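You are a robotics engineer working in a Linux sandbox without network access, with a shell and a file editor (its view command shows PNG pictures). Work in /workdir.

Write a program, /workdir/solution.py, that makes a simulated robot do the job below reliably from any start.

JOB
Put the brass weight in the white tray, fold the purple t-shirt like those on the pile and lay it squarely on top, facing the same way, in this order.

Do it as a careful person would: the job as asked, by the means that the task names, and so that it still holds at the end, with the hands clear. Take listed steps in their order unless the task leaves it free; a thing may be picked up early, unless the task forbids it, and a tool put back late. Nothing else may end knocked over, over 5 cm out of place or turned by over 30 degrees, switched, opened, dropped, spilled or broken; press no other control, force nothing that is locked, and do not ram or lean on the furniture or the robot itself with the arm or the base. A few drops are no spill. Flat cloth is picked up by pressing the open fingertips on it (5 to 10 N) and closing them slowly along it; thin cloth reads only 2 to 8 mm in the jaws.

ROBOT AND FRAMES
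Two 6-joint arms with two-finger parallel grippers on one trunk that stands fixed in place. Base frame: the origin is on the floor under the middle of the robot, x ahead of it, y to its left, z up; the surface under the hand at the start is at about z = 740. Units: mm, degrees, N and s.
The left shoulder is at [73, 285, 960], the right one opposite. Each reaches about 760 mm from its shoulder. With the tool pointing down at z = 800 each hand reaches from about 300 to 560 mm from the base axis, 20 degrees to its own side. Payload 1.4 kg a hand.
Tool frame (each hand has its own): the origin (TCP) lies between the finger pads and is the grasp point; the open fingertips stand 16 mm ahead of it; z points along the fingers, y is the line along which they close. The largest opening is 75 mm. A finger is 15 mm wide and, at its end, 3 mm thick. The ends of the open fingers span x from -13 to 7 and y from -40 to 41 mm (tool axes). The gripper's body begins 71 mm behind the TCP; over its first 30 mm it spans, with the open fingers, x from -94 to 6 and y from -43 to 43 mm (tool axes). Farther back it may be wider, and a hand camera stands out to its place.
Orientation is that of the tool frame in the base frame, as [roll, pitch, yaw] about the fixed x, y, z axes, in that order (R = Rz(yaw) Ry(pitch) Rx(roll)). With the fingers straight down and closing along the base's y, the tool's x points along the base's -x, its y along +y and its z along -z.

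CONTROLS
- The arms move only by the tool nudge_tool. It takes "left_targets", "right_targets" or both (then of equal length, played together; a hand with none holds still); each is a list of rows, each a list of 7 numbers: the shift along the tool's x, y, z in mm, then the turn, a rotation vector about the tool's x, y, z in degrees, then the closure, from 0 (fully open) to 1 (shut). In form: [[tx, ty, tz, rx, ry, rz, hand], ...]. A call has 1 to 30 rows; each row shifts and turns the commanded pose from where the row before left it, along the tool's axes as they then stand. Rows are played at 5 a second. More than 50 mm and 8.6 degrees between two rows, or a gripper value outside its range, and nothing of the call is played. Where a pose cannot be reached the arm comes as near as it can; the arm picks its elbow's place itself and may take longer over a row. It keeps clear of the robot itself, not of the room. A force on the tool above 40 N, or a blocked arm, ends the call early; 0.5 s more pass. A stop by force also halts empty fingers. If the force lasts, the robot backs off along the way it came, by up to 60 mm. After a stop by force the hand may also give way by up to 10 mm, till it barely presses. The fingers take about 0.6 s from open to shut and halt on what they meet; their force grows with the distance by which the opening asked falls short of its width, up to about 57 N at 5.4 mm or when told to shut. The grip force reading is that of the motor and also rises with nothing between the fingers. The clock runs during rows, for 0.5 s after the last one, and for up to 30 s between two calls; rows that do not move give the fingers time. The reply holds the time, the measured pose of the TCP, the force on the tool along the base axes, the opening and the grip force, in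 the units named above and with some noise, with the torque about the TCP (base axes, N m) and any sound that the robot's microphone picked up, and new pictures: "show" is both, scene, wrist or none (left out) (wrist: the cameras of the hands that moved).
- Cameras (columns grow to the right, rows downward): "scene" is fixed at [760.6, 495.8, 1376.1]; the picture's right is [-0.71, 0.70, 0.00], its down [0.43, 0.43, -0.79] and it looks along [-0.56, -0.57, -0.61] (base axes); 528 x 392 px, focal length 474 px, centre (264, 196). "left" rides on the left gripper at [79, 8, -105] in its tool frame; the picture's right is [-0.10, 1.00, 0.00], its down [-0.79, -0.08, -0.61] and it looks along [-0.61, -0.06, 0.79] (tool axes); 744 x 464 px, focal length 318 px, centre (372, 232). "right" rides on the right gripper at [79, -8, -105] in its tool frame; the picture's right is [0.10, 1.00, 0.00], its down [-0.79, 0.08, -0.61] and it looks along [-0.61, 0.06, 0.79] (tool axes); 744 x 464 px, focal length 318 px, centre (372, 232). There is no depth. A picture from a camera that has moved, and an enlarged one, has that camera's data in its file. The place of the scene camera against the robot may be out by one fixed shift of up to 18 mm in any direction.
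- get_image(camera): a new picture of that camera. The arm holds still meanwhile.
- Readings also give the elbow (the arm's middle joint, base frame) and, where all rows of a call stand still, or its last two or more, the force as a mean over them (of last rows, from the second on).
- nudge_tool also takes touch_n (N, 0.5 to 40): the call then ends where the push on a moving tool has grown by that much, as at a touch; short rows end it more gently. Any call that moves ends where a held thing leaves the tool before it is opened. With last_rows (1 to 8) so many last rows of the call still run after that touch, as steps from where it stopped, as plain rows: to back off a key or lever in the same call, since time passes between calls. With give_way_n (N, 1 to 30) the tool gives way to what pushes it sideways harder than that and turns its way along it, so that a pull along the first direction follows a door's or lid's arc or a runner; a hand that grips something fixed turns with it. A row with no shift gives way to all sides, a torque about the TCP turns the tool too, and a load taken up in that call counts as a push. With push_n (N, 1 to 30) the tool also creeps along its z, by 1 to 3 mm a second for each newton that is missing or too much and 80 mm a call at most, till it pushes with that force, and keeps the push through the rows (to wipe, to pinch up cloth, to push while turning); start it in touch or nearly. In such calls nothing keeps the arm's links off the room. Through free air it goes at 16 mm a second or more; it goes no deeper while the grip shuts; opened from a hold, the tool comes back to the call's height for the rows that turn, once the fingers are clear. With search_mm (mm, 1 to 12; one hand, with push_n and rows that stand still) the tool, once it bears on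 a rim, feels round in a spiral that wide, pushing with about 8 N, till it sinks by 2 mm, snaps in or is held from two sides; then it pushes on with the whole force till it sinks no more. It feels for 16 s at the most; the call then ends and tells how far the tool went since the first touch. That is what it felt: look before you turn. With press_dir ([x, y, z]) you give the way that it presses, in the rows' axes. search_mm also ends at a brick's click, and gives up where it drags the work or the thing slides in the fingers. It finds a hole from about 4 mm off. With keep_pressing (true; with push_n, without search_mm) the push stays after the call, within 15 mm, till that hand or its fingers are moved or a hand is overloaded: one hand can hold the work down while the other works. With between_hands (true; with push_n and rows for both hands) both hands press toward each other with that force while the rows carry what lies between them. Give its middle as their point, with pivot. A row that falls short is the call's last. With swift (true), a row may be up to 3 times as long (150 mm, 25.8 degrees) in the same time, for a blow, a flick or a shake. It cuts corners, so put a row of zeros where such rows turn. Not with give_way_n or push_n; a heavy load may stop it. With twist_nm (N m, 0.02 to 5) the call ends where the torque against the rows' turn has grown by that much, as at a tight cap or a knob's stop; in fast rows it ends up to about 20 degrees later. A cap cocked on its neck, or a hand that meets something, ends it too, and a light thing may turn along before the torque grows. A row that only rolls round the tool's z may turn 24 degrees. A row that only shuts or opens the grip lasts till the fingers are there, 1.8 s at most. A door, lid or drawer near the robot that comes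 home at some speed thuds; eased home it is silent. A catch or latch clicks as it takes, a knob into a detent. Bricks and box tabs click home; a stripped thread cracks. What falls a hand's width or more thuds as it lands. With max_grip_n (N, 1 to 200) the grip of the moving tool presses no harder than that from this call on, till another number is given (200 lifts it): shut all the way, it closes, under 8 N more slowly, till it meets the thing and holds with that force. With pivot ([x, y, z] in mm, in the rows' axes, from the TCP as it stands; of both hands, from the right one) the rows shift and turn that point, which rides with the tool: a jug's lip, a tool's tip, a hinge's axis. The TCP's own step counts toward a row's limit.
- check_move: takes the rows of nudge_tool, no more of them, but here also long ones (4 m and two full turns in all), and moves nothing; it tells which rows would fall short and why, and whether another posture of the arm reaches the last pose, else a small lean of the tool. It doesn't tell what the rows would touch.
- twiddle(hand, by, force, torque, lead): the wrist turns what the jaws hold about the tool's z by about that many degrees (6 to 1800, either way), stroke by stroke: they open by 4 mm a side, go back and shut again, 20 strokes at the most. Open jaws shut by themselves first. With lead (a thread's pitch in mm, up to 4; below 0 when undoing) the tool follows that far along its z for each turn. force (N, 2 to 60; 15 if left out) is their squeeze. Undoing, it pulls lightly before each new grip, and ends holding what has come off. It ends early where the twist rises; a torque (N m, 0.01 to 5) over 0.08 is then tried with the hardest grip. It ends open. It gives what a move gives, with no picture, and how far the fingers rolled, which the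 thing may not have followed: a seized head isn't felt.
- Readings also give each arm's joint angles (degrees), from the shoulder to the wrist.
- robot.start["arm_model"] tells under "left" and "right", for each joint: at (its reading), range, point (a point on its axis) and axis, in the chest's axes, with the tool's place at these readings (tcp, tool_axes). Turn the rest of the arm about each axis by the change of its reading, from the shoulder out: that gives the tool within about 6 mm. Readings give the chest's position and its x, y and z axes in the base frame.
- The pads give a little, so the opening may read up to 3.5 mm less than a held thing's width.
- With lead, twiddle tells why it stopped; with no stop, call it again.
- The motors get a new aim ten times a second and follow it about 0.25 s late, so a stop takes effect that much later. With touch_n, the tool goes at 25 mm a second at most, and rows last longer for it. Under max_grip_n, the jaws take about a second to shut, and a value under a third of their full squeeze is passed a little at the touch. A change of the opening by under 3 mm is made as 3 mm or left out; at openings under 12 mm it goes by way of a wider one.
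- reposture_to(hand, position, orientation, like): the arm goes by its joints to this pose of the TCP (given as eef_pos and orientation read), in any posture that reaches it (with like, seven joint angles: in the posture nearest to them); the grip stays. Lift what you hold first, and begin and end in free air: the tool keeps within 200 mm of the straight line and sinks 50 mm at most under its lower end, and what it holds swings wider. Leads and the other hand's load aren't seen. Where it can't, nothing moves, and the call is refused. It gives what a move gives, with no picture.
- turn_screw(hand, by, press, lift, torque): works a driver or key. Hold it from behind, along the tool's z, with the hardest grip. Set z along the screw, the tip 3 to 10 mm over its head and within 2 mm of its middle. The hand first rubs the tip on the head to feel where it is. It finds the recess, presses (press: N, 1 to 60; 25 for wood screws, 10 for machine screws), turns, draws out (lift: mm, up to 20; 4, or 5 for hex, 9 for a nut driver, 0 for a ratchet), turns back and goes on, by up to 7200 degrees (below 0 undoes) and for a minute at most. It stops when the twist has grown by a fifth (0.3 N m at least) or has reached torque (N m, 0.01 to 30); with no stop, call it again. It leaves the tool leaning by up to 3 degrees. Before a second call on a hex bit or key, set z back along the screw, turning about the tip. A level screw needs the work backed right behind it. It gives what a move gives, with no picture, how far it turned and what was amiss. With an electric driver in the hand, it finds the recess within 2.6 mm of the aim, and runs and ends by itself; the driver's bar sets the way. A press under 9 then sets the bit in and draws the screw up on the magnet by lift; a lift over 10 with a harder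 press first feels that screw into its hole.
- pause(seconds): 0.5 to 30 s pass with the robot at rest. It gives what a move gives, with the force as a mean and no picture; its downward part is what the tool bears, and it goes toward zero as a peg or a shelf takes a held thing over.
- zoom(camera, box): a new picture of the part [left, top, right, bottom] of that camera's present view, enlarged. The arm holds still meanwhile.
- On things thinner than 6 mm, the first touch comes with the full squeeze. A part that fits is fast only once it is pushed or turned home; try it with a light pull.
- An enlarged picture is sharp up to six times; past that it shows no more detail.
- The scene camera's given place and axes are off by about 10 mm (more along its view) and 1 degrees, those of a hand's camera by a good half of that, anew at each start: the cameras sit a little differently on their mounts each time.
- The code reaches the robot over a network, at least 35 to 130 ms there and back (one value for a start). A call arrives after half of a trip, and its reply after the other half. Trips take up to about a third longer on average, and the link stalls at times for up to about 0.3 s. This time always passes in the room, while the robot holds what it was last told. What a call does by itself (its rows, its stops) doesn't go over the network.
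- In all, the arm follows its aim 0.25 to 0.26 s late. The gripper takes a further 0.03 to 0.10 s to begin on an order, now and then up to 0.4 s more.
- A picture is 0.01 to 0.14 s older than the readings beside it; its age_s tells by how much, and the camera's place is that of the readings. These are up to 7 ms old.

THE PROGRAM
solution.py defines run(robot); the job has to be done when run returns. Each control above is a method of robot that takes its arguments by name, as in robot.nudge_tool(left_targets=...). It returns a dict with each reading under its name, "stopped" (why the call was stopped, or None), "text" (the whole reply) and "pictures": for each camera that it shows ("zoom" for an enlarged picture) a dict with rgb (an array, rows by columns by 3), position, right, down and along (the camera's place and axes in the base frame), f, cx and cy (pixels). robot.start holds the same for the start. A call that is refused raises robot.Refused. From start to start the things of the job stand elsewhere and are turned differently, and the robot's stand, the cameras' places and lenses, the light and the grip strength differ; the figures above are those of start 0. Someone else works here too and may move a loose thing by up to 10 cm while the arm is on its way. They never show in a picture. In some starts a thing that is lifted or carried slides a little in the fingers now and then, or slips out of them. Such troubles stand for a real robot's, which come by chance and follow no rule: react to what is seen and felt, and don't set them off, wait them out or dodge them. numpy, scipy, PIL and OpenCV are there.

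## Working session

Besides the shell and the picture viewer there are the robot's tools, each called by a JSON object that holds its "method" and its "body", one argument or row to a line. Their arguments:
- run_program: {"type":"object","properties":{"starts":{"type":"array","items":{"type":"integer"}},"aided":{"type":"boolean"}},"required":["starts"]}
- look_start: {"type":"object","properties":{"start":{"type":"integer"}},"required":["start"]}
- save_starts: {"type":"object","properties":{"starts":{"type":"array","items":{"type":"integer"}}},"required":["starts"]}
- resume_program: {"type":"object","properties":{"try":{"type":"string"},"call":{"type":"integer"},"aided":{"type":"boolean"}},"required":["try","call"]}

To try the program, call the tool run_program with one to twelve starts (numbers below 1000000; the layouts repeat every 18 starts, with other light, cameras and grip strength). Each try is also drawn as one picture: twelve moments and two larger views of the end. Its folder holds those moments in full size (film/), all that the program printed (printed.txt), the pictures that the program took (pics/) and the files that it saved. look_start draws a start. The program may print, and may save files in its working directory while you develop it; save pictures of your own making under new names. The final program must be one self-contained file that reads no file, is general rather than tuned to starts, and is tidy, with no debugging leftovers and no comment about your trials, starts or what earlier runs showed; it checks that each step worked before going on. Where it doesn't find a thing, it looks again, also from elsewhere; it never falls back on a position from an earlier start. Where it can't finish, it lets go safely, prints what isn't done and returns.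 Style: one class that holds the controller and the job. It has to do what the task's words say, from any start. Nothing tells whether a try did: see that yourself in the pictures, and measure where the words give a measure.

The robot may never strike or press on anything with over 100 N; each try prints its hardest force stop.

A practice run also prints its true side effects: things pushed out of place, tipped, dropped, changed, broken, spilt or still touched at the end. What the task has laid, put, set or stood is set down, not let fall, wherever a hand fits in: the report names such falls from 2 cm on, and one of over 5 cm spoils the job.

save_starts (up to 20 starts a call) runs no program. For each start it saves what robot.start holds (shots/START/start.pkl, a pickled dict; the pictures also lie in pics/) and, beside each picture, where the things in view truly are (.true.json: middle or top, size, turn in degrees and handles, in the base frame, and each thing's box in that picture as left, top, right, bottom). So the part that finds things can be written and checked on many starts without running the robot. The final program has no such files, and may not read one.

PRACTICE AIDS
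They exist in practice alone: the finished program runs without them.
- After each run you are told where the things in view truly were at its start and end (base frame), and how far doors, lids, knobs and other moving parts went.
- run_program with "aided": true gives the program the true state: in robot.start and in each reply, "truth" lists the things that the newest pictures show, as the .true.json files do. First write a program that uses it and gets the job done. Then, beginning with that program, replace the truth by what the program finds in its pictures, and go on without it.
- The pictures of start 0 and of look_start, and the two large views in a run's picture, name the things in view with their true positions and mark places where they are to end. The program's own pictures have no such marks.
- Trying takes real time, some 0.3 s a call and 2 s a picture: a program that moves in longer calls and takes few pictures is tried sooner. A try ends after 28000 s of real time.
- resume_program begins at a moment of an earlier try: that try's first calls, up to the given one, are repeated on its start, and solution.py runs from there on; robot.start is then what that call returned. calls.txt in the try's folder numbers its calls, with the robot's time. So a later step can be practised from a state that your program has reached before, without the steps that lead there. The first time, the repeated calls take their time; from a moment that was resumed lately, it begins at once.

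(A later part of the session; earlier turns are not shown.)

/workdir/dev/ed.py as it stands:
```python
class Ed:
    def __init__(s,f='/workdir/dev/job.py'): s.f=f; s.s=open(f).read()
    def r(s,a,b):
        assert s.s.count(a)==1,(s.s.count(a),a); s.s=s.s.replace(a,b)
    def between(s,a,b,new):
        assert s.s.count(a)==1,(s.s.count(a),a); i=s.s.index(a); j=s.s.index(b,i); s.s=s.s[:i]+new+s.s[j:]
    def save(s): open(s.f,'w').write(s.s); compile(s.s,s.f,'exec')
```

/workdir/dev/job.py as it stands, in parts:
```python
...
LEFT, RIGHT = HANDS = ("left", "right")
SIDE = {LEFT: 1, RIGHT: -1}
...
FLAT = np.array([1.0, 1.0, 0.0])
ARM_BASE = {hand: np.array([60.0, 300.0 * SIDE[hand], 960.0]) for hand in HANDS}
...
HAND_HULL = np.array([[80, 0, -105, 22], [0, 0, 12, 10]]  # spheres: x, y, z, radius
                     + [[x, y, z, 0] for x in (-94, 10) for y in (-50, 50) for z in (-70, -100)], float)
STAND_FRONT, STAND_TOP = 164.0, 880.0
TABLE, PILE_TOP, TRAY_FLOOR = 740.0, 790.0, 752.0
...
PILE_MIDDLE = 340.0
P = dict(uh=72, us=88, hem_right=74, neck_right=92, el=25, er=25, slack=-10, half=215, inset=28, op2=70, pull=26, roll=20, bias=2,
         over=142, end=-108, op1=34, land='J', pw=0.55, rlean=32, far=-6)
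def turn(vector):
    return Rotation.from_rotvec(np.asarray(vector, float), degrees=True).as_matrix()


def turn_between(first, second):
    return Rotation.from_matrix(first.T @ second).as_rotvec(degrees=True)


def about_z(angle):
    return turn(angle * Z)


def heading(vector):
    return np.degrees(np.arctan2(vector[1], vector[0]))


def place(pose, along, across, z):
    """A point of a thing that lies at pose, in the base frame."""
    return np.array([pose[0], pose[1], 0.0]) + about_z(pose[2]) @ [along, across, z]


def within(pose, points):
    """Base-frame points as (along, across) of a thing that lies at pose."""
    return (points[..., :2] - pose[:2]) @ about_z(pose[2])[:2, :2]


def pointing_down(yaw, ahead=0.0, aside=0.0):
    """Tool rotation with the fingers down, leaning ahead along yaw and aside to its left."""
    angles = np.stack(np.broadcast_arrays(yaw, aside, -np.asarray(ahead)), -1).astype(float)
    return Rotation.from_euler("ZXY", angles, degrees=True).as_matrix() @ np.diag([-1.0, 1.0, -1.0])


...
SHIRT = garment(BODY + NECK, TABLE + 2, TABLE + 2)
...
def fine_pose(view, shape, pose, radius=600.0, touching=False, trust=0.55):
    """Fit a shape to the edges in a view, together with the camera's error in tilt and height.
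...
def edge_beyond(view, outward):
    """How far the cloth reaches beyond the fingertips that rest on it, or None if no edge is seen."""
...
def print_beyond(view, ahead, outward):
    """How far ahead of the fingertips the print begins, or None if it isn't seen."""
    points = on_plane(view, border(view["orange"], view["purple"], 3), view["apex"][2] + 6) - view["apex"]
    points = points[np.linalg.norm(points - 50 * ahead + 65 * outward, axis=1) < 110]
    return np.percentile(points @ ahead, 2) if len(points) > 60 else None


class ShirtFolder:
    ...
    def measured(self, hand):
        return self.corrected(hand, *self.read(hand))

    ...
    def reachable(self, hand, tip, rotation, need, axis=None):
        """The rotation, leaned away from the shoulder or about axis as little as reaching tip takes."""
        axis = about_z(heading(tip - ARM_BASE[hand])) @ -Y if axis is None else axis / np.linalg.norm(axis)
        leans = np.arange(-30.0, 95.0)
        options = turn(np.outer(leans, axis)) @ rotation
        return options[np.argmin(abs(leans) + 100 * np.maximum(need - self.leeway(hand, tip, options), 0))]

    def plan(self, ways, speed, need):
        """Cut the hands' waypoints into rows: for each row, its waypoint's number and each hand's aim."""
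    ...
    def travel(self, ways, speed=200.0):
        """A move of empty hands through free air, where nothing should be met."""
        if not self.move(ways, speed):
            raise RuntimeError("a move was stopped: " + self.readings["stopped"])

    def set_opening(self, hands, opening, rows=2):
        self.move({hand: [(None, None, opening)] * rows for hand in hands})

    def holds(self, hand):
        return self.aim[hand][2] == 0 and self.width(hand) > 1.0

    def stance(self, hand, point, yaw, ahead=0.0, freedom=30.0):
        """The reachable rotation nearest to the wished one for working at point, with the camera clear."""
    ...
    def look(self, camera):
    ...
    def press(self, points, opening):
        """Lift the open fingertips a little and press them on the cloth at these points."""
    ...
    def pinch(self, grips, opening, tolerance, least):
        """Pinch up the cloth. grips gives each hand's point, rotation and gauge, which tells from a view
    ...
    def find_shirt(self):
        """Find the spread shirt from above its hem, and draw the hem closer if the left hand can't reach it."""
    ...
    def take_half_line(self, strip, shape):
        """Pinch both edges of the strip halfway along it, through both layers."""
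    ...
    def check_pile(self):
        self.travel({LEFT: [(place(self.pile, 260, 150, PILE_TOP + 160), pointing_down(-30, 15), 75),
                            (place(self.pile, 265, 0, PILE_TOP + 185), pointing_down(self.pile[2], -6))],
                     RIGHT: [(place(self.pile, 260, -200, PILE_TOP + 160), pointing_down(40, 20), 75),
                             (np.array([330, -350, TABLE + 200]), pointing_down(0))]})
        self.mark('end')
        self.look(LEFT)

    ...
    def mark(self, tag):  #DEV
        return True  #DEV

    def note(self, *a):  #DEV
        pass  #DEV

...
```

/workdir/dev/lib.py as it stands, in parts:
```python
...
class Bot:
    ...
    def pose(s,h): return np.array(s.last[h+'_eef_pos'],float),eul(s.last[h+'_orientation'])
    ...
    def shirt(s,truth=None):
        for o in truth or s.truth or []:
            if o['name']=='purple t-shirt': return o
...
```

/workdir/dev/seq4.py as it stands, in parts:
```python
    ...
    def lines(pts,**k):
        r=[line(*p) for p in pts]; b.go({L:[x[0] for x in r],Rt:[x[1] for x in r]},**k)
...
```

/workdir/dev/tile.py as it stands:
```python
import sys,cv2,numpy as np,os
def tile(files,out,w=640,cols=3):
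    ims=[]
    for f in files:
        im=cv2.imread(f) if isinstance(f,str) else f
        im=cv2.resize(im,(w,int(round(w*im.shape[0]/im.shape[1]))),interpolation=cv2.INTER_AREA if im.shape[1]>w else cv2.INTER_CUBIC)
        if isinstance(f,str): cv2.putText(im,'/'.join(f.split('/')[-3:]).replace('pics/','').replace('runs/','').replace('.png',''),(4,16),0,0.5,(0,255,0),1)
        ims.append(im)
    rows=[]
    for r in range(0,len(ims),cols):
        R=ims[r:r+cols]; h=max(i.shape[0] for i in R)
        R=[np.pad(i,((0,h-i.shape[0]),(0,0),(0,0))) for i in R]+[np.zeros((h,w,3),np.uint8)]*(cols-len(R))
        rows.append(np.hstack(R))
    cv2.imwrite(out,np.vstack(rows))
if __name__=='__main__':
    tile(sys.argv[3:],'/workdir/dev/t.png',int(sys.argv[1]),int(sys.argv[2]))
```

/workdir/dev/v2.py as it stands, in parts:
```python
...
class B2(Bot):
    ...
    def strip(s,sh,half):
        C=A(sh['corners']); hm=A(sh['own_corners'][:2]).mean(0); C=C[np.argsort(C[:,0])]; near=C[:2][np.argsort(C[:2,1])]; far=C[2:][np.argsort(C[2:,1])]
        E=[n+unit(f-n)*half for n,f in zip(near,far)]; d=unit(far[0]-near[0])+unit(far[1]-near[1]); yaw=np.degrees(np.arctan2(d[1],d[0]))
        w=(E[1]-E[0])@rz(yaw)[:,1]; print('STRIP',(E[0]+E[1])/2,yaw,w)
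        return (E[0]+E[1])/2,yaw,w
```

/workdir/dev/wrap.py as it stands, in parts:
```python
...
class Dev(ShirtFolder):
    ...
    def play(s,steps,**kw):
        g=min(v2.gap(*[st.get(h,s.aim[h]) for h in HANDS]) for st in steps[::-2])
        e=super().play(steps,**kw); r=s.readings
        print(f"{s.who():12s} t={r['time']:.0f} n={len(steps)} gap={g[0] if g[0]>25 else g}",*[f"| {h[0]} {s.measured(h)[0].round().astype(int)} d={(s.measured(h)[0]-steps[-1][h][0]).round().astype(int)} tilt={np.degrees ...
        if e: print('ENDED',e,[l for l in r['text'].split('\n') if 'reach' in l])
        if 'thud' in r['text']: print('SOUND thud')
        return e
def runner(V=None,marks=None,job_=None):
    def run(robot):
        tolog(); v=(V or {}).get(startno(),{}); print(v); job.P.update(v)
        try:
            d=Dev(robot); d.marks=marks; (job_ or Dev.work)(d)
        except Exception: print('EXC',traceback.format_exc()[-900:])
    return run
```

{"method": "run_program", "body": {
  "starts": [5,0,3,12,16,2,1,4],
  "aided": true
}}

```text
start 5: the program ran to its end; ended at 16 s after 20 calls; force stops 0; side effects: none; picture: runs/023_start5/film.png
truly, at the start (base frame, mm): brass weight middle [386.0, -4.0, 757.0], turned 71.0 degrees; white tray top [494.0, 400.0, 752.0], turned 86.0 degrees; purple t-shirt middle [579.0, -205.0, 742.0], its own corners (two of the hem, then the upper outer ends) [[348.0, -38.0, 742.0], [348.0, -371.0, 742.0], [694.0, -457.0, 743.0], [694.0, 48.0, 743.0]], the middle of its top edge [782.0, -205.0, 742.0], 100% lying open; folded purple t-shirt middle [476.0, 228.0, 779.0], turned -93.0 degrees; folded purple t-shirt middle [486.0, 228.0, 758.0], turned -96.0 degrees; shirt pile board middle [477.0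, 283.0, 744.0], turned -94.0 degrees; white tray middle [494.0, 400.0, 759.0], turned -94.0 degrees
truly, at the end (base frame, mm): brass weight middle [386.0, -4.0, 757.0], turned 71.0 degrees; white tray top [494.0, 400.0, 752.0], turned 86.0 degrees; purple t-shirt middle [579.0, -205.0, 742.0], its own corners (two of the hem, then the upper outer ends) [[348.0, -38.0, 742.0], [348.0, -371.0, 742.0], [694.0, -457.0, 743.0], [694.0, 48.0, 743.0]], the middle of its top edge [782.0, -205.0, 742.0], 100% lying open; folded purple t-shirt middle [476.0, 228.0, 779.0], turned -93.0 degrees; folded purple t-shirt middle [486.0, 228.0, 758.0], turned -96.0 degrees; shirt pile board middle [477.0, 283.0, 744.0], turned -94.0 degrees

start 0: the program ran to its end; ended at 16 s after 20 calls; force stops 0; side effects: none; picture: runs/023_start0/film.png
truly, at the start (base frame, mm): brass weight middle [332.0, -154.0, 757.0], turned 71.0 degrees; white tray top [392.0, 241.0, 752.0], turned 90.0 degrees; purple t-shirt middle [479.0, -355.0, 742.0], its own corners (two of the hem, then the upper outer ends) [[248.0, -188.0, 742.0], [248.0, -521.0, 742.0], [594.0, -607.0, 743.0], [594.0, -103.0, 743.0]], the middle of its top edge [682.0, -355.0, 742.0], 100% lying open; folded purple t-shirt middle [388.0, 68.0, 779.0], turned -88.0 degrees; folded purple t-shirt middle [398.0, 73.0, 758.0], turned -91.0 degrees; shirt pile board middle [384.0, 123.0, 744.0], turned -90.0 degrees; white tray middle [392.0, 241.0, 759.0], turned -90.0 degrees
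truly, at the end (base frame, mm): brass weight middle [332.0, -154.0, 757.0], turned 71.0 degrees; white tray top [392.0, 241.0, 752.0], turned 90.0 degrees; purple t-shirt middle [479.0, -355.0, 742.0], its own corners (two of the hem, then the upper outer ends) [[248.0, -188.0, 742.0], [248.0, -521.0, 742.0], [594.0, -607.0, 743.0], [594.0, -103.0, 743.0]], the middle of its top edge [682.0, -355.0, 742.0], 100% lying open; folded purple t-shirt middle [388.0, 68.0, 779.0], turned -88.0 degrees; folded purple t-shirt middle [398.0, 73.0, 758.0], turned -91.0 degrees; shirt pile board middle [384.0, 123.0, 744.0], turned -90.0 degrees; white tray middle [392.0, 241.0, 759.0], turned -90.0 degrees

start 3: the program ran to its end; ended at 15 s after 20 calls; force stops 0; side effects: none; picture: runs/023_start3/film.png
truly, at the start (base frame, mm): brass weight middle [297.0, -169.0, 757.0], turned 67.0 degrees; white tray top [501.0, 200.0, 752.0], turned 93.0 degrees; purple t-shirt middle [530.0, -405.0, 742.0], its own corners (two of the hem, then the upper outer ends) [[298.0, -238.0, 742.0], [298.0, -571.0, 742.0], [644.0, -657.0, 743.0], [644.0, -152.0, 743.0]], the middle of its top edge [732.0, -405.0, 742.0], 100% lying open; folded purple t-shirt middle [505.0, 27.0, 779.0], turned -86.0 degrees; folded purple t-shirt middle [517.0, 34.0, 758.0], turned -88.0 degrees; shirt pile board middle [499.0, 82.0, 744.0], turned -87.0 degrees; white tray middle [501.0, 200.0, 759.0], turned -87.0 degrees
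truly, at the end (base frame, mm): brass weight middle [297.0, -169.0, 757.0], turned 67.0 degrees; white tray top [501.0, 200.0, 752.0], turned 93.0 degrees; purple t-shirt middle [530.0, -405.0, 742.0], its own corners (two of the hem, then the upper outer ends) [[298.0, -238.0, 742.0], [298.0, -571.0, 742.0], [644.0, -657.0, 743.0], [644.0, -152.0, 743.0]], the middle of its top edge [732.0, -405.0, 742.0], 100% lying open; folded purple t-shirt middle [505.0, 27.0, 779.0], turned -86.0 degrees; folded purple t-shirt middle [517.0, 34.0, 758.0], turned -88.0 degrees; shirt pile board middle [499.0, 82.0, 744.0], turned -87.0 degrees; white tray middle [501.0, 200.0, 759.0], turned -87.0 degrees

start 12: the program ran to its end; ended at 15 s after 20 calls; force stops 0; side effects: none; picture: runs/023_start12/film.png
truly, at the start (base frame, mm): brass weight middle [353.0, -55.0, 757.0], turned 84.0 degrees; white tray top [479.0, 350.0, 752.0], turned 102.0 degrees; purple t-shirt middle [529.0, -255.0, 742.0], its own corners (two of the hem, then the upper outer ends) [[298.0, -88.0, 742.0], [298.0, -421.0, 742.0], [644.0, -507.0, 743.0], [644.0, -3.0, 743.0]], the middle of its top edge [732.0, -255.0, 742.0], 100% lying open; folded purple t-shirt middle [509.0, 180.0, 779.0], turned -77.0 degrees; folded purple t-shirt middle [519.0, 192.0, 758.0], turned -80.0 degrees; shirt pile board middle [495.0, 233.0, 744.0], turned -78.0 degrees; white tray middle [479.0, 350.0, 759.0], turned -78.0 degrees
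truly, at the end (base frame, mm): brass weight middle [353.0, -55.0, 757.0], turned 84.0 degrees; white tray top [479.0, 350.0, 752.0], turned 102.0 degrees; purple t-shirt middle [529.0, -255.0, 742.0], its own corners (two of the hem, then the upper outer ends) [[298.0, -88.0, 742.0], [298.0, -421.0, 742.0], [644.0, -507.0, 743.0], [644.0, -3.0, 743.0]], the middle of its top edge [732.0, -255.0, 742.0], 100% lying open; folded purple t-shirt middle [509.0, 180.0, 779.0], turned -77.0 degrees; folded purple t-shirt middle [519.0, 192.0, 758.0], turned -80.0 degrees; shirt pile board middle [495.0, 233.0, 744.0], turned -78.0 degrees; white tray middle [479.0, 350.0, 759.0], turned -78.0 degrees

start 16: the program ran to its end; ended at 16 s after 20 calls; force stops 0; side effects: none; picture: runs/023_start16/film.png
truly, at the start (base frame, mm): brass weight middle [306.0, -137.0, 757.0], turned 93.0 degrees; white tray top [413.0, 226.0, 752.0], turned 80.0 degrees; purple t-shirt middle [479.0, -355.0, 742.0], its own corners (two of the hem, then the upper outer ends) [[248.0, -188.0, 742.0], [248.0, -521.0, 742.0], [594.0, -607.0, 743.0], [594.0, -103.0, 743.0]], the middle of its top edge [682.0, -355.0, 742.0], 100% lying open; folded purple t-shirt middle [377.0, 57.0, 779.0], turned -99.0 degrees; folded purple t-shirt middle [387.0, 53.0, 758.0], turned -101.0 degrees; shirt pile board middle [384.0, 111.0, 744.0], turned -100.0 degrees; white tray middle [413.0, 226.0, 759.0], turned -100.0 degrees
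truly, at the end (base frame, mm): brass weight middle [306.0, -137.0, 757.0], turned 93.0 degrees; white tray top [413.0, 226.0, 752.0], turned 80.0 degrees; purple t-shirt middle [479.0, -355.0, 742.0], its own corners (two of the hem, then the upper outer ends) [[248.0, -188.0, 742.0], [248.0, -521.0, 742.0], [594.0, -607.0, 743.0], [594.0, -103.0, 743.0]], the middle of its top edge [682.0, -355.0, 742.0], 100% lying open; folded purple t-shirt middle [377.0, 57.0, 779.0], turned -99.0 degrees; folded purple t-shirt middle [387.0, 53.0, 758.0], turned -101.0 degrees; shirt pile board middle [384.0, 111.0, 744.0], turned -100.0 degrees; white tray middle [413.0, 226.0, 759.0], turned -100.0 degrees

start 2: the program ran to its end; ended at 16 s after 19 calls; force stops 0; side effects: none; picture: runs/023_start2/film.png
truly, at the start (base frame, mm): brass weight middle [299.0, -107.0, 757.0], turned 85.0 degrees; white tray top [378.0, 251.0, 752.0], turned 90.0 degrees; purple t-shirt middle [479.0, -305.0, 742.0], its own corners (two of the hem, then the upper outer ends) [[248.0, -138.0, 742.0], [248.0, -471.0, 742.0], [594.0, -557.0, 743.0], [594.0, -53.0, 743.0]], the middle of its top edge [682.0, -305.0, 742.0], 100% lying open; folded purple t-shirt middle [373.0, 79.0, 779.0], turned -88.0 degrees; folded purple t-shirt middle [383.0, 83.0, 758.0], turned -91.0 degrees; shirt pile board middle [370.0, 133.0, 744.0], turned -90.0 degrees; white tray middle [378.0, 251.0, 759.0], turned -90.0 degrees
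truly, at the end (base frame, mm): brass weight middle [299.0, -107.0, 757.0], turned 85.0 degrees; white tray top [378.0, 251.0, 752.0], turned 90.0 degrees; purple t-shirt middle [479.0, -305.0, 742.0], its own corners (two of the hem, then the upper outer ends) [[248.0, -138.0, 742.0], [248.0, -471.0, 742.0], [594.0, -557.0, 743.0], [594.0, -53.0, 743.0]], the middle of its top edge [682.0, -305.0, 742.0], 100% lying open; folded purple t-shirt middle [373.0, 79.0, 779.0], turned -88.0 degrees; folded purple t-shirt middle [383.0, 83.0, 758.0], turned -91.0 degrees; shirt pile board middle [370.0, 133.0, 744.0], turned -90.0 degrees; white tray middle [378.0, 251.0, 759.0], turned -90.0 degrees

start 1: the program ran to its end; ended at 15 s after 19 calls; force stops 0; side effects: none; picture: runs/023_start1/film.png
truly, at the start (base frame, mm): brass weight middle [311.0, -43.0, 757.0], turned 118.0 degrees; white tray top [374.0, 333.0, 752.0], turned 102.0 degrees; purple t-shirt middle [429.0, -255.0, 742.0], its own corners (two of the hem, then the upper outer ends) [[198.0, -88.0, 742.0], [198.0, -421.0, 742.0], [544.0, -507.0, 743.0], [544.0, -3.0, 743.0]], the middle of its top edge [632.0, -255.0, 742.0], 100% lying open; folded purple t-shirt middle [403.0, 163.0, 779.0], turned -77.0 degrees; folded purple t-shirt middle [414.0, 176.0, 758.0], turned -80.0 degrees; shirt pile board middle [389.0, 216.0, 744.0], turned -78.0 degrees; white tray middle [374.0, 333.0, 759.0], turned -78.0 degrees
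truly, at the end (base frame, mm): brass weight middle [311.0, -43.0, 757.0], turned 118.0 degrees; white tray top [374.0, 333.0, 752.0], turned 102.0 degrees; purple t-shirt middle [429.0, -255.0, 742.0], its own corners (two of the hem, then the upper outer ends) [[198.0, -88.0, 742.0], [198.0, -421.0, 742.0], [544.0, -507.0, 743.0], [544.0, -3.0, 743.0]], the middle of its top edge [632.0, -255.0, 742.0], 100% lying open; folded purple t-shirt middle [403.0, 163.0, 779.0], turned -77.0 degrees; folded purple t-shirt middle [414.0, 176.0, 758.0], turned -80.0 degrees; shirt pile board middle [389.0, 216.0, 744.0], turned -78.0 degrees; white tray middle [374.0, 333.0, 759.0], turned -78.0 degrees

start 4: the program ran to its end; ended at 15 s after 20 calls; force stops 0; side effects: none; picture: runs/023_start4/film.png
truly, at the start (base frame, mm): brass weight middle [471.0, -148.0, 757.0], turned 90.0 degrees; white tray top [526.0, 241.0, 752.0], turned 83.0 degrees; purple t-shirt middle [579.0, -355.0, 742.0], its own corners (two of the hem, then the upper outer ends) [[348.0, -188.0, 742.0], [348.0, -521.0, 742.0], [694.0, -607.0, 743.0], [694.0, -103.0, 743.0]], the middle of its top edge [782.0, -355.0, 742.0], 100% lying open; folded purple t-shirt middle [499.0, 71.0, 779.0], turned -96.0 degrees; folded purple t-shirt middle [509.0, 68.0, 758.0], turned -99.0 degrees; shirt pile board middle [503.0, 125.0, 744.0], turned -97.0 degrees; white tray middle [526.0, 241.0, 759.0], turned -97.0 degrees
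truly, at the end (base frame, mm): brass weight middle [471.0, -148.0, 757.0], turned 90.0 degrees; white tray top [526.0, 241.0, 752.0], turned 83.0 degrees; purple t-shirt middle [579.0, -355.0, 742.0], its own corners (two of the hem, then the upper outer ends) [[348.0, -188.0, 742.0], [348.0, -521.0, 742.0], [694.0, -607.0, 743.0], [694.0, -103.0, 743.0]], the middle of its top edge [782.0, -355.0, 742.0], 100% lying open; folded purple t-shirt middle [499.0, 71.0, 779.0], turned -96.0 degrees; folded purple t-shirt middle [509.0, 68.0, 758.0], turned -99.0 degrees; shirt pile board middle [503.0, 125.0, 744.0], turned -97.0 degrees; white tray middle [526.0, 241.0, 759.0], turned -97.0 degrees
```

```bash
cd /workdir && for k in 5 0 3 12 16 2 1 4; do echo $k $(grep -h "NOTE\|EXC\|ENDED\|Error" runs/023_start$k/log.txt) $(grep -o "t=[0-9]* n=[0-9]* gap=\S*" runs/023_start$k/log.txt | tail -4); done
```

```text
5 NOTE joints 8 [ 0.3 -2. 2.2 -2.3 1.5 0.9] [ 0.9 3.4 -5. 6. 1.9 -0.3] EXC k(cam) IndexError: list index out of range t=7 n=11 gap=103 t=10 n=6 gap=126 t=12 n=6 gap=78 t=15 n=5 gap=59
0 NOTE joints 8 [-0.4 -0.9 0.9 -0.9 -0.5 -0.6] [-1.6 1.3 -2. 2. -1.8 4.8] EXC k(cam) IndexError: list index out of range t=7 n=13 gap=173 t=10 n=6 gap=196 t=12 n=6 gap=103 t=15 n=5 gap=113
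3 NOTE joints 8 [ 0.2 0.9 -1.6 2.3 0.3 2.3] [-0.3 -1.7 1.7 -1.9 0.7 2.8] EXC k(cam) IndexError: list index out of range t=7 n=13 gap=183 t=10 n=6 gap=207 t=12 n=6 gap=97 t=14 n=5 gap=107
12 NOTE joints 8 [-1. 1. -1.6 2.4 -3.4 -2.1] [-0.4 -0.5 0.2 0.1 -0.7 -3. ] EXC k(cam) IndexError: list index out of range t=6 n=12 gap=137 t=9 n=6 gap=161 t=11 n=6 gap=104 t=14 n=5 gap=100
16 NOTE joints 8 [ 0.1 1.9 -2.6 3.2 -0.4 2.4] [-1. -1.2 1. -0.8 -2. -1.3] EXC k(cam) IndexError: list index out of range t=7 n=13 gap=156 t=10 n=6 gap=178 t=13 n=6 gap=114 t=15 n=5 gap=118
2 ENDED short [] ENDED short [] ENDED short [] EXC Traceback (most recent call last): raise RuntimeError("a place is out of the arms' reach") RuntimeError: a place is out of the arms' reach t=7 n=13 gap=130 t=11 n=6 gap=154 t=14 n=2 gap=187 t=16 n=2 gap=187
1 ENDED short [] ENDED short [] ENDED short [] EXC Traceback (most recent call last): raise RuntimeError("a place is out of the arms' reach") RuntimeError: a place is out of the arms' reach t=6 n=12 gap=83 t=10 n=6 gap=112 t=13 n=2 gap=154 t=15 n=2 gap=154
4 NOTE joints 8 [-0.6 -0.8 1.3 -1.4 -1.7 -1.6] [-0.5 1.4 -2.2 2.9 -0. 1.4] EXC k(cam) IndexError: list index out of range t=6 n=12 gap=165 t=9 n=6 gap=210 t=12 n=6 gap=96 t=14 n=5 gap=106
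```

```bash
cd /workdir/dev && python - <<'E'
from ed import Ed
e=Ed()
e.between("P = dict(","\n\ndef turn(","""P = dict(uh=78, us=85, hem_right=64, neck_right=88, el=25, er=25, slack=-14, half=215, inset=28, op2=70, pull=26, roll=20, bias=2,
         over=142, end=-106, op1=34, rlean=32, far=-3, wread=0.7, rbias=2)
""")
e.r("back = max(150, np.linalg.norm(way) - 420) + 2 * lean","back = np.clip(150, np.linalg.norm(way) - 420, np.linalg.norm(way) - 300) + lean")
e.r('''        clear = (np.maximum(hull[..., 0] - STAND_FRONT, hull[..., 2] - STAND_TOP) - HAND_HULL[:, 3]).min(-1)
''','''        clear = np.minimum(np.maximum(hull[..., 0] - STAND_FRONT, hull[..., 2] - STAND_TOP),
                           np.linalg.norm(hull - ARM_BASE[hand], axis=-1) - 90) - HAND_HULL[:, 3]
''')
e.r("np.min([clear, free,","np.min([clear.min(-1), free,")
e.between("    def pinch(self, grips","    def find_shirt(self)",'''    def pinch(self, grips, gauge, opening, tolerance):
        """Pinch up both layers of the shirt. grips gives each hand's point and rotation, and gauge tells
        from the hands' views how their fingertips still have to shift."""
        if any(rotation is None for _, rotation in grips.values()):
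            raise RuntimeError("the shirt is out of reach")
        self.travel({hand: [(point + 90 * Z, rotation, opening), (point + 45 * Z,)]
                     for hand, (point, rotation) in grips.items()})
        views = {hand: self.look(hand) for hand in grips}
        for view in views.values():
            view["apex"][2] = TABLE + 10
        points = {hand: grips[hand][0] + shift for hand, shift in gauge(views, 0).items()}
        for attempt in range(4):
            unsure = points
            for _ in range(4):
                points.update(unsure)
                self.press(unsure, opening)
                shifts = gauge({hand: self.look(hand) for hand in points}, attempt)
                unsure = {hand: points[hand] + 0.9 * shift for hand, shift in shifts.items()
                          if tolerance < np.linalg.norm(shift) < 70}
                if not unsure:
                    break
            if len(grips) > 1: self.mark('pressed')  #DEV
            # A slight bob makes each step of the closing last one row.
            openings = [*np.arange(opening - 6, 11.9, -6), 0, 0, 0]
            self.move({hand: [(self.aim[hand][0] - 0.3 * (i % 2) * Z, None, width)
                              for i, width in enumerate(openings, 1)] for hand in points})
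            if len(grips) > 1: self.mark('closed')  #DEV
            least = TWO_LAYERS if attempt < 2 else TWO_LAYERS / 2
            points = {hand: point for hand, point in points.items() if self.thickness(hand) < least}
            if not points:
                return
            opening = 40
            self.move({hand: [(self.aim[hand][0] + 22 * Z,), (None, None, opening)] for hand in points})
        raise RuntimeError("the cloth could not be pinched up")

    def thickness(self, hand):
        """The thickness of the cloth in the jaws, with the pads' give added."""
        return self.width(hand) + self.readings[hand + "_grip_force"] / 32 if self.holds(hand) else 0.0

    def pinch_hem(self, shirt, yaw):
        """Pinch the hem with the left hand; gives the point of the shirt that is held."""
        outward = about_z(shirt[2]) @ -X
        inset = 10 + 16 * abs(np.sin(np.radians(yaw - shirt[2])))
        taken = np.array([inset, P['uh']])

        def gauge(views, attempt):
            seen = edge_beyond(views[LEFT], outward)
            self.note('hem', seen)  #DEV
            if seen is None:
                return {LEFT: np.zeros(3)}
            taken[0] = seen
            return {LEFT: (seen - inset - 4 * attempt) * outward}

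        point = place(shirt, *taken, TABLE)
        self.pinch({LEFT: (point, self.stance(LEFT, point, yaw))}, gauge, P['op1'], 7)
        return taken

    def pinch_shoulder(self, shirt, yaw):
        """Pinch the shoulder with the right hand; gives the point of the shirt that is held."""
        taken = np.array([412.0, P['us']])

        def gauge(views, attempt):
            view = views[RIGHT]
            seen = fine_pose(view, SHIRT, shirt, 130, touching=True)
            if seen is None:
                return {RIGHT: np.zeros(3)}
            taken[:] = within(seen, view["apex"])
            self.note('shoulder', taken, view["fit"])  #DEV
            return {RIGHT: (place(seen, 412 - 4 * attempt, P['us'], 0) - view["apex"]) * FLAT}

        point = place(shirt, *taken, TABLE)
        self.pinch({RIGHT: (point, self.stance(RIGHT, point, yaw, freedom=10))}, gauge, P['op1'], 5)
        return taken

''')
e.between("    def take_half_line(self","    def check_pile(self)",'''    def take_half_line(self, strip, shape):
        """Pinch both edges of the strip halfway along it, squarely opposite each other."""
        ahead, left = about_z(strip[2])[:, :2].T

        def gauge(views, attempt):
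            gaps = {hand: print_beyond(view, ahead, SIDE[hand] * left) for hand, view in views.items()}
            gaps = [gap + P['half'] - 220 + P['bias'] * SIDE[hand] for hand, gap in gaps.items() if gap is not None]
            along = np.mean(gaps) if gaps and len(views) == 2 else 0.0
            skew = (self.measured(LEFT)[0] - self.measured(RIGHT)[0]) @ ahead - P['rbias']
            self.note('skew', round(skew, 1), np.round(gaps, 1))  #DEV
            if len(gaps) == 2:
                skew = P['wread'] * skew + (1 - P['wread']) * (gaps[1] - gaps[0])
            shifts = {}
            for hand, view in views.items():
                inset = edge_beyond(view, SIDE[hand] * left)
                across = 0.0 if inset is None else inset - P['inset'] - 2 * attempt
                self.note('half', hand[0].upper(), round(along, 1), inset)  #DEV
                shifts[hand] = (along * (abs(along) > 4) * ahead
                                + SIDE[hand] * (across * (abs(across) > 5) * left - skew / len(views) * ahead))
            return shifts

        grips = {}
        for hand, ends, lean in ((LEFT, shape["outline"][:-3:-1], 22), (RIGHT, shape["outline"][:2], P["rlean"])):
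            point = place(strip, P['half'], np.interp(P['half'], *ends.T) - P['inset'] * SIDE[hand] - 4, TABLE)
            grips[hand] = point, self.stance(hand, point - 8 * SIDE[hand] * left, strip[2] - 85 * SIDE[hand], lean, 12)
        self.pinch(grips, gauge, P['op2'], 2.2)

    def lay_on_pile(self, strip):
        """Lift the strip by its half line, which folds it, and lay it on the pile from the collar backward."""
        tips = {hand: self.measured(hand)[0] for hand in HANDS}
        rotations = {hand: about_z(-strip[2]) @ self.aim[hand][1] for hand in HANDS}
        middle = np.r_[(tips[LEFT] + tips[RIGHT])[:2] / 2, strip[2]]
        half_span = within(middle, tips[LEFT])[1] + P['pull'] / 2
        pile = np.r_[place(self.pile, PILE_MIDDLE, P['far'] / 2 - 3, 0)[:2], self.pile[2] + np.degrees(P['far'] / 220)]

        def pair(pose, *stages):
            """Waypoints by the way along pose and the height. Leaning inward keeps the hanging sides tucked in."""
            ways = {hand: [] for hand in HANDS}
            for (along, z), hand in product(stages, HANDS):
                tip = place(pose, along, half_span * SIDE[hand], z)
                rotation = about_z(pose[2]) @ turn(-SIDE[hand] * P['roll'] * (z > 850) * X) @ rotations[hand]
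                toward = np.cross(rotation[:, 2], tip - ARM_BASE[hand] + 120 * Z)
                ways[hand].append((tip, self.reachable(hand, tip, rotation, 6, toward)))
            return ways

        done = (self.move(pair(middle, (0, TABLE + 120), (0, TABLE + 296)), speed=150) and self.mark('h2')
                and self.move(pair(pile, (P['over'], PILE_TOP + 255), *[(P['over'], PILE_TOP + 215)] * 6), speed=160) and self.mark('over')
                and self.move(pair(pile, (100, PILE_TOP + 185), (-10, PILE_TOP + 110), (P['end'], PILE_TOP + 26)), speed=120))
        if not done:
            raise RuntimeError("the shirt slipped on its way to the pile")
        self.mark('landed')
        self.set_opening(HANDS, 30, 1)
        back = about_z(pile[2]) @ -X
        self.travel({hand: [(tip - 25 * rotation[:, 2] + 10 * back,), (tip + [-20, 40 * SIDE[hand], 90],)]
                     for hand, (tip, rotation, _) in self.aim.items()})

''')
e.r("from itertools import chain","from itertools import chain, product")
e.r("(place(self.pile, 265, 0, PILE_TOP + 185), pointing_down(self.pile[2], -6))","(place(self.pile, 250, 0, PILE_TOP + 160), pointing_down(self.pile[2], -12))")
e.save()
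E
cat > /tmp/f.py <<'E'
import sys; sys.path.insert(0,'/workdir/dev')
from wv import *
PL={0:(388,68,2),1:(403,163,13),3:(505,27,4),4:(499,71,-6),5:(476,228,-3),7:(344,147,2),11:(517,121,-1),12:(509,180,13),16:(377,57,-9),98:(520,230,13),99:(520,230,-10)}
s=ShirtFolder.__new__(ShirtFolder); s.joint_error={h:np.zeros(6) for h in HANDS}; s.holds=lambda h:True
for k,(x,y,a) in PL.items():
    s.pile=np.r_[place(np.array([x,y,a]),-340,0,0)[:2],a]; y0=min(y-207,-135)
    s.aim={h:(np.array([480,y0+60*SIDE[h],731.]),pointing_down(-85*SIDE[h],30),0) for h in HANDS}
    s.aim={h:(t,s.reachable(h,t,R,-5),0) for h,(t,R,_) in s.aim.items()}; s.measured=lambda h:s.aim[h][:2]; o=[]
    def move(ways,speed=200):
        r=s.plan(ways,speed,5); s.aim.update(r[-1][1]); o.append(f'{len(r)} '+' '.join(f'{h[0]} tilt{np.degrees(np.arccos(-R[2,2])):.0f} yaw{heading(R[:,1]*SIDE[h])-a:.0f} up{np.degrees(np.arcsin(R[2,1]*SIDE[h])):.0f}' for h,(t,R,_) in s.aim.items())); return True
    s.move=move
    try: s.lay_on_pile(np.array([270,y0,0.]))
    except RuntimeError as e: o.insert(0,str(e))
    print(k,*o[:3],sep=' | ')
E
python /tmp/f.py
```

```text
0 | 11 l tilt53 yaw5 up-0 r tilt53 yaw-11 up2 | 14 l tilt51 yaw5 up-1 r tilt53 yaw-9 up1 | 15 l tilt30 yaw4 up0 r tilt30 yaw-6 up0
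1 | 11 l tilt53 yaw-6 up-0 r tilt53 yaw-22 up2 | 18 l tilt50 yaw5 up-1 r tilt65 yaw-22 up9 | 15 l tilt30 yaw4 up0 r tilt30 yaw-6 up0
3 | 11 l tilt55 yaw4 up1 r tilt55 yaw-16 up4 | 16 l tilt62 yaw19 up9 r tilt65 yaw-25 up11 | 15 l tilt30 yaw4 up-0 r tilt30 yaw-6 up0
4 | 11 l tilt53 yaw13 up-0 r tilt53 yaw-3 up2 | 15 l tilt64 yaw26 up13 r tilt62 yaw-18 up7 | 15 l tilt30 yaw4 up0 r tilt30 yaw-6 up0
5 | 11 l tilt53 yaw10 up-0 r tilt53 yaw-6 up2 | 19 l tilt60 yaw25 up14 r tilt73 yaw-25 up9 | 15 l tilt30 yaw4 up-0 r tilt30 yaw-6 up-0
7 | 11 l tilt53 yaw5 up-0 r tilt53 yaw-11 up2 | 16 l tilt51 yaw6 up-0 r tilt52 yaw-7 up-0 | 15 l tilt30 yaw4 up0 r tilt30 yaw-6 up0
11 | 11 l tilt53 yaw8 up-0 r tilt53 yaw-8 up2 | 17 l tilt63 yaw26 up13 r tilt71 yaw-27 up11 | 15 l tilt30 yaw4 up0 r tilt30 yaw-6 up0
12 | 11 l tilt53 yaw-6 up-0 r tilt53 yaw-22 up2 | 20 l tilt59 yaw17 up8 r tilt84 yaw-48 up17 | 15 l tilt30 yaw4 up0 r tilt30 yaw-6 up0
16 | 11 l tilt54 yaw16 up0 r tilt53 yaw-0 up2 | 13 l tilt54 yaw10 up3 r tilt50 yaw-5 up-2 | 15 l tilt30 yaw4 up0 r tilt30 yaw-6 up-0
98 | 11 l tilt53 yaw-6 up-0 r tilt53 yaw-22 up2 | 21 l tilt61 yaw21 up11 r tilt103 yaw-67 up16 | 16 l tilt30 yaw4 up0 r tilt31 yaw-7 up1
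99 | the arms have no way to the next place | 11 l tilt53 yaw17 up-0 r tilt53 yaw1 up2 | 20 l tilt65 yaw36 up20 r tilt77 yaw-25 up8
```

```bash
cd /workdir/dev && python - <<'E'
from ed import Ed
e=Ed()
e.between("    def plan(self, ways","    def play(self",'''    def leg(self, start, end, speed, need):
        """Rows from one aim of the hands to the next, along straight lines."""
        def between(hand, part, lean):
            (tip, rotation, _), (last_tip, last_rotation, opening) = start[hand], end[hand]
            tip, rotation = tip + (last_tip - tip) * part, rotation @ turn(turn_between(rotation, last_rotation) * part)
            return tip, self.reachable(hand, tip, rotation, need - 2) if lean else rotation, opening

        def widest_turn(rows):
            return max(np.linalg.norm(turn_between(before[hand][1], after[hand][1]))
                       for before, after in zip([start] + rows, rows) for hand in end)

        longest = max(np.linalg.norm(end[hand][0] - start[hand][0]) for hand in end)
        least = max(1, int(np.ceil(max(longest * 5 / speed, widest_turn([end]) / 7.2))))
        for count, lean in [(count, True) for count in range(least, 3 * least + 12)] + [(least, False)]:
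            rows = [{hand: between(hand, (i + 1) / count, lean) for hand in end} for i in range(count)]
            if widest_turn(rows) < 8.2:
                break
        return rows

    def plan(self, ways, speed, need):
        """Cut the hands' waypoints into rows: for each row, its waypoint's number and each hand's aim."""
        rows, start = [], self.aim
        for number, goals in enumerate(zip(*ways.values())):
            end = {}
            for hand, goal in zip(ways, goals):
                tip, rotation, opening = (old if new is None else new
                                          for old, new in zip(start[hand], (*goal, None, None)))
                end[hand] = tip, self.reachable(hand, tip, rotation, need), opening
            rows += [(number, row) for row in self.leg(start, end, speed, need)]
            start = end
        return rows

''')
e.r('''        done = (self.move(pair(middle''','''        beyond = np.linalg.norm(place(pile, P['over'], -half_span, PILE_TOP + 215) - ARM_BASE[RIGHT]) - 735
        over = P['over'] - np.clip(beyond, 0, 35)
        done = (self.move(pair(middle''')
e.r("(P['over'], PILE_TOP + 255), *[(P['over'], PILE_TOP + 215)] * 6","(over - 15, PILE_TOP + 255), *[(over, PILE_TOP + 215)] * 6")
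e.r("tip - ARM_BASE[hand] + 120 * Z)\n","tip - ARM_BASE[hand] + 120 * Z) * [1, 1, P['gc']]\n")
e.r("rbias=2","rbias=2, gc=1")
e.r("PILE_MIDDLE = 340.0\n","PILE_MIDDLE = 340.0\nTWO_LAYERS = 3.7  # the least thickness of a pinch that holds the shirt's front and back\n")
e.r("self.reachable(hand, tip, pointing_down(yaw, 0, 20 * back), 8)","self.reachable(hand, tip, pointing_down(yaw, 0, 20 * back), 6)")
e.save()
E
python /tmp/f.py | tail -4; sed -i "s/^PL=/P['gc']=0.3\nPL=/" /tmp/f.py; python /tmp/f.py | cut -d'|' -f1,3
cat > ../solution.py <<'E'
import sys; sys.path.insert(0,'/workdir/dev')
from wrap import runner
run=runner({},marks=('strip','pressed','closed','over','landed','end'))
E
```

```text
12 | 11 l tilt53 yaw-6 up-0 r tilt53 yaw-22 up2 | 19 l tilt58 yaw15 up7 r tilt81 yaw-44 up17 | 14 l tilt30 yaw4 up0 r tilt30 yaw-6 up0
16 | 11 l tilt54 yaw16 up0 r tilt53 yaw-0 up2 | 13 l tilt54 yaw10 up3 r tilt50 yaw-5 up-2 | 15 l tilt30 yaw4 up-0 r tilt30 yaw-6 up-0
98 | 11 l tilt53 yaw-6 up-0 r tilt53 yaw-22 up2 | 20 l tilt58 yaw16 up8 r tilt86 yaw-48 up16 | 14 l tilt30 yaw4 up0 r tilt31 yaw-7 up1
99 | 11 l tilt53 yaw17 up-0 r tilt53 yaw1 up2 | 19 l tilt65 yaw36 up20 r tilt77 yaw-25 up8 | 15 l tilt30 yaw4 up-0 r tilt30 yaw-6 up-0
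0 | 14 l tilt51 yaw4 up-0 r tilt54 yaw-7 up2 
1 | 18 l tilt51 yaw4 up-1 r tilt69 yaw-14 up14 
3 | 16 l tilt66 yaw11 up13 r tilt70 yaw-16 up18 
4 | 15 l tilt69 yaw16 up21 r tilt65 yaw-11 up10 
5 | 19 l tilt66 yaw17 up24 r tilt77 yaw-15 up13 
7 | 16 l tilt52 yaw5 up1 r tilt52 yaw-6 up-0 
11 | 17 l tilt69 yaw16 up22 r tilt75 yaw-16 up17 
12 | 19 l tilt62 yaw10 up12 r tilt91 yaw-31 up30 
16 | 13 l tilt56 yaw7 up6 r tilt50 yaw-5 up-2 
98 | 20 l tilt61 yaw11 up13 r tilt104 yaw-41 up32 
99 | 19 l tilt72 yaw24 up35 r tilt81 yaw-15 up13 
```

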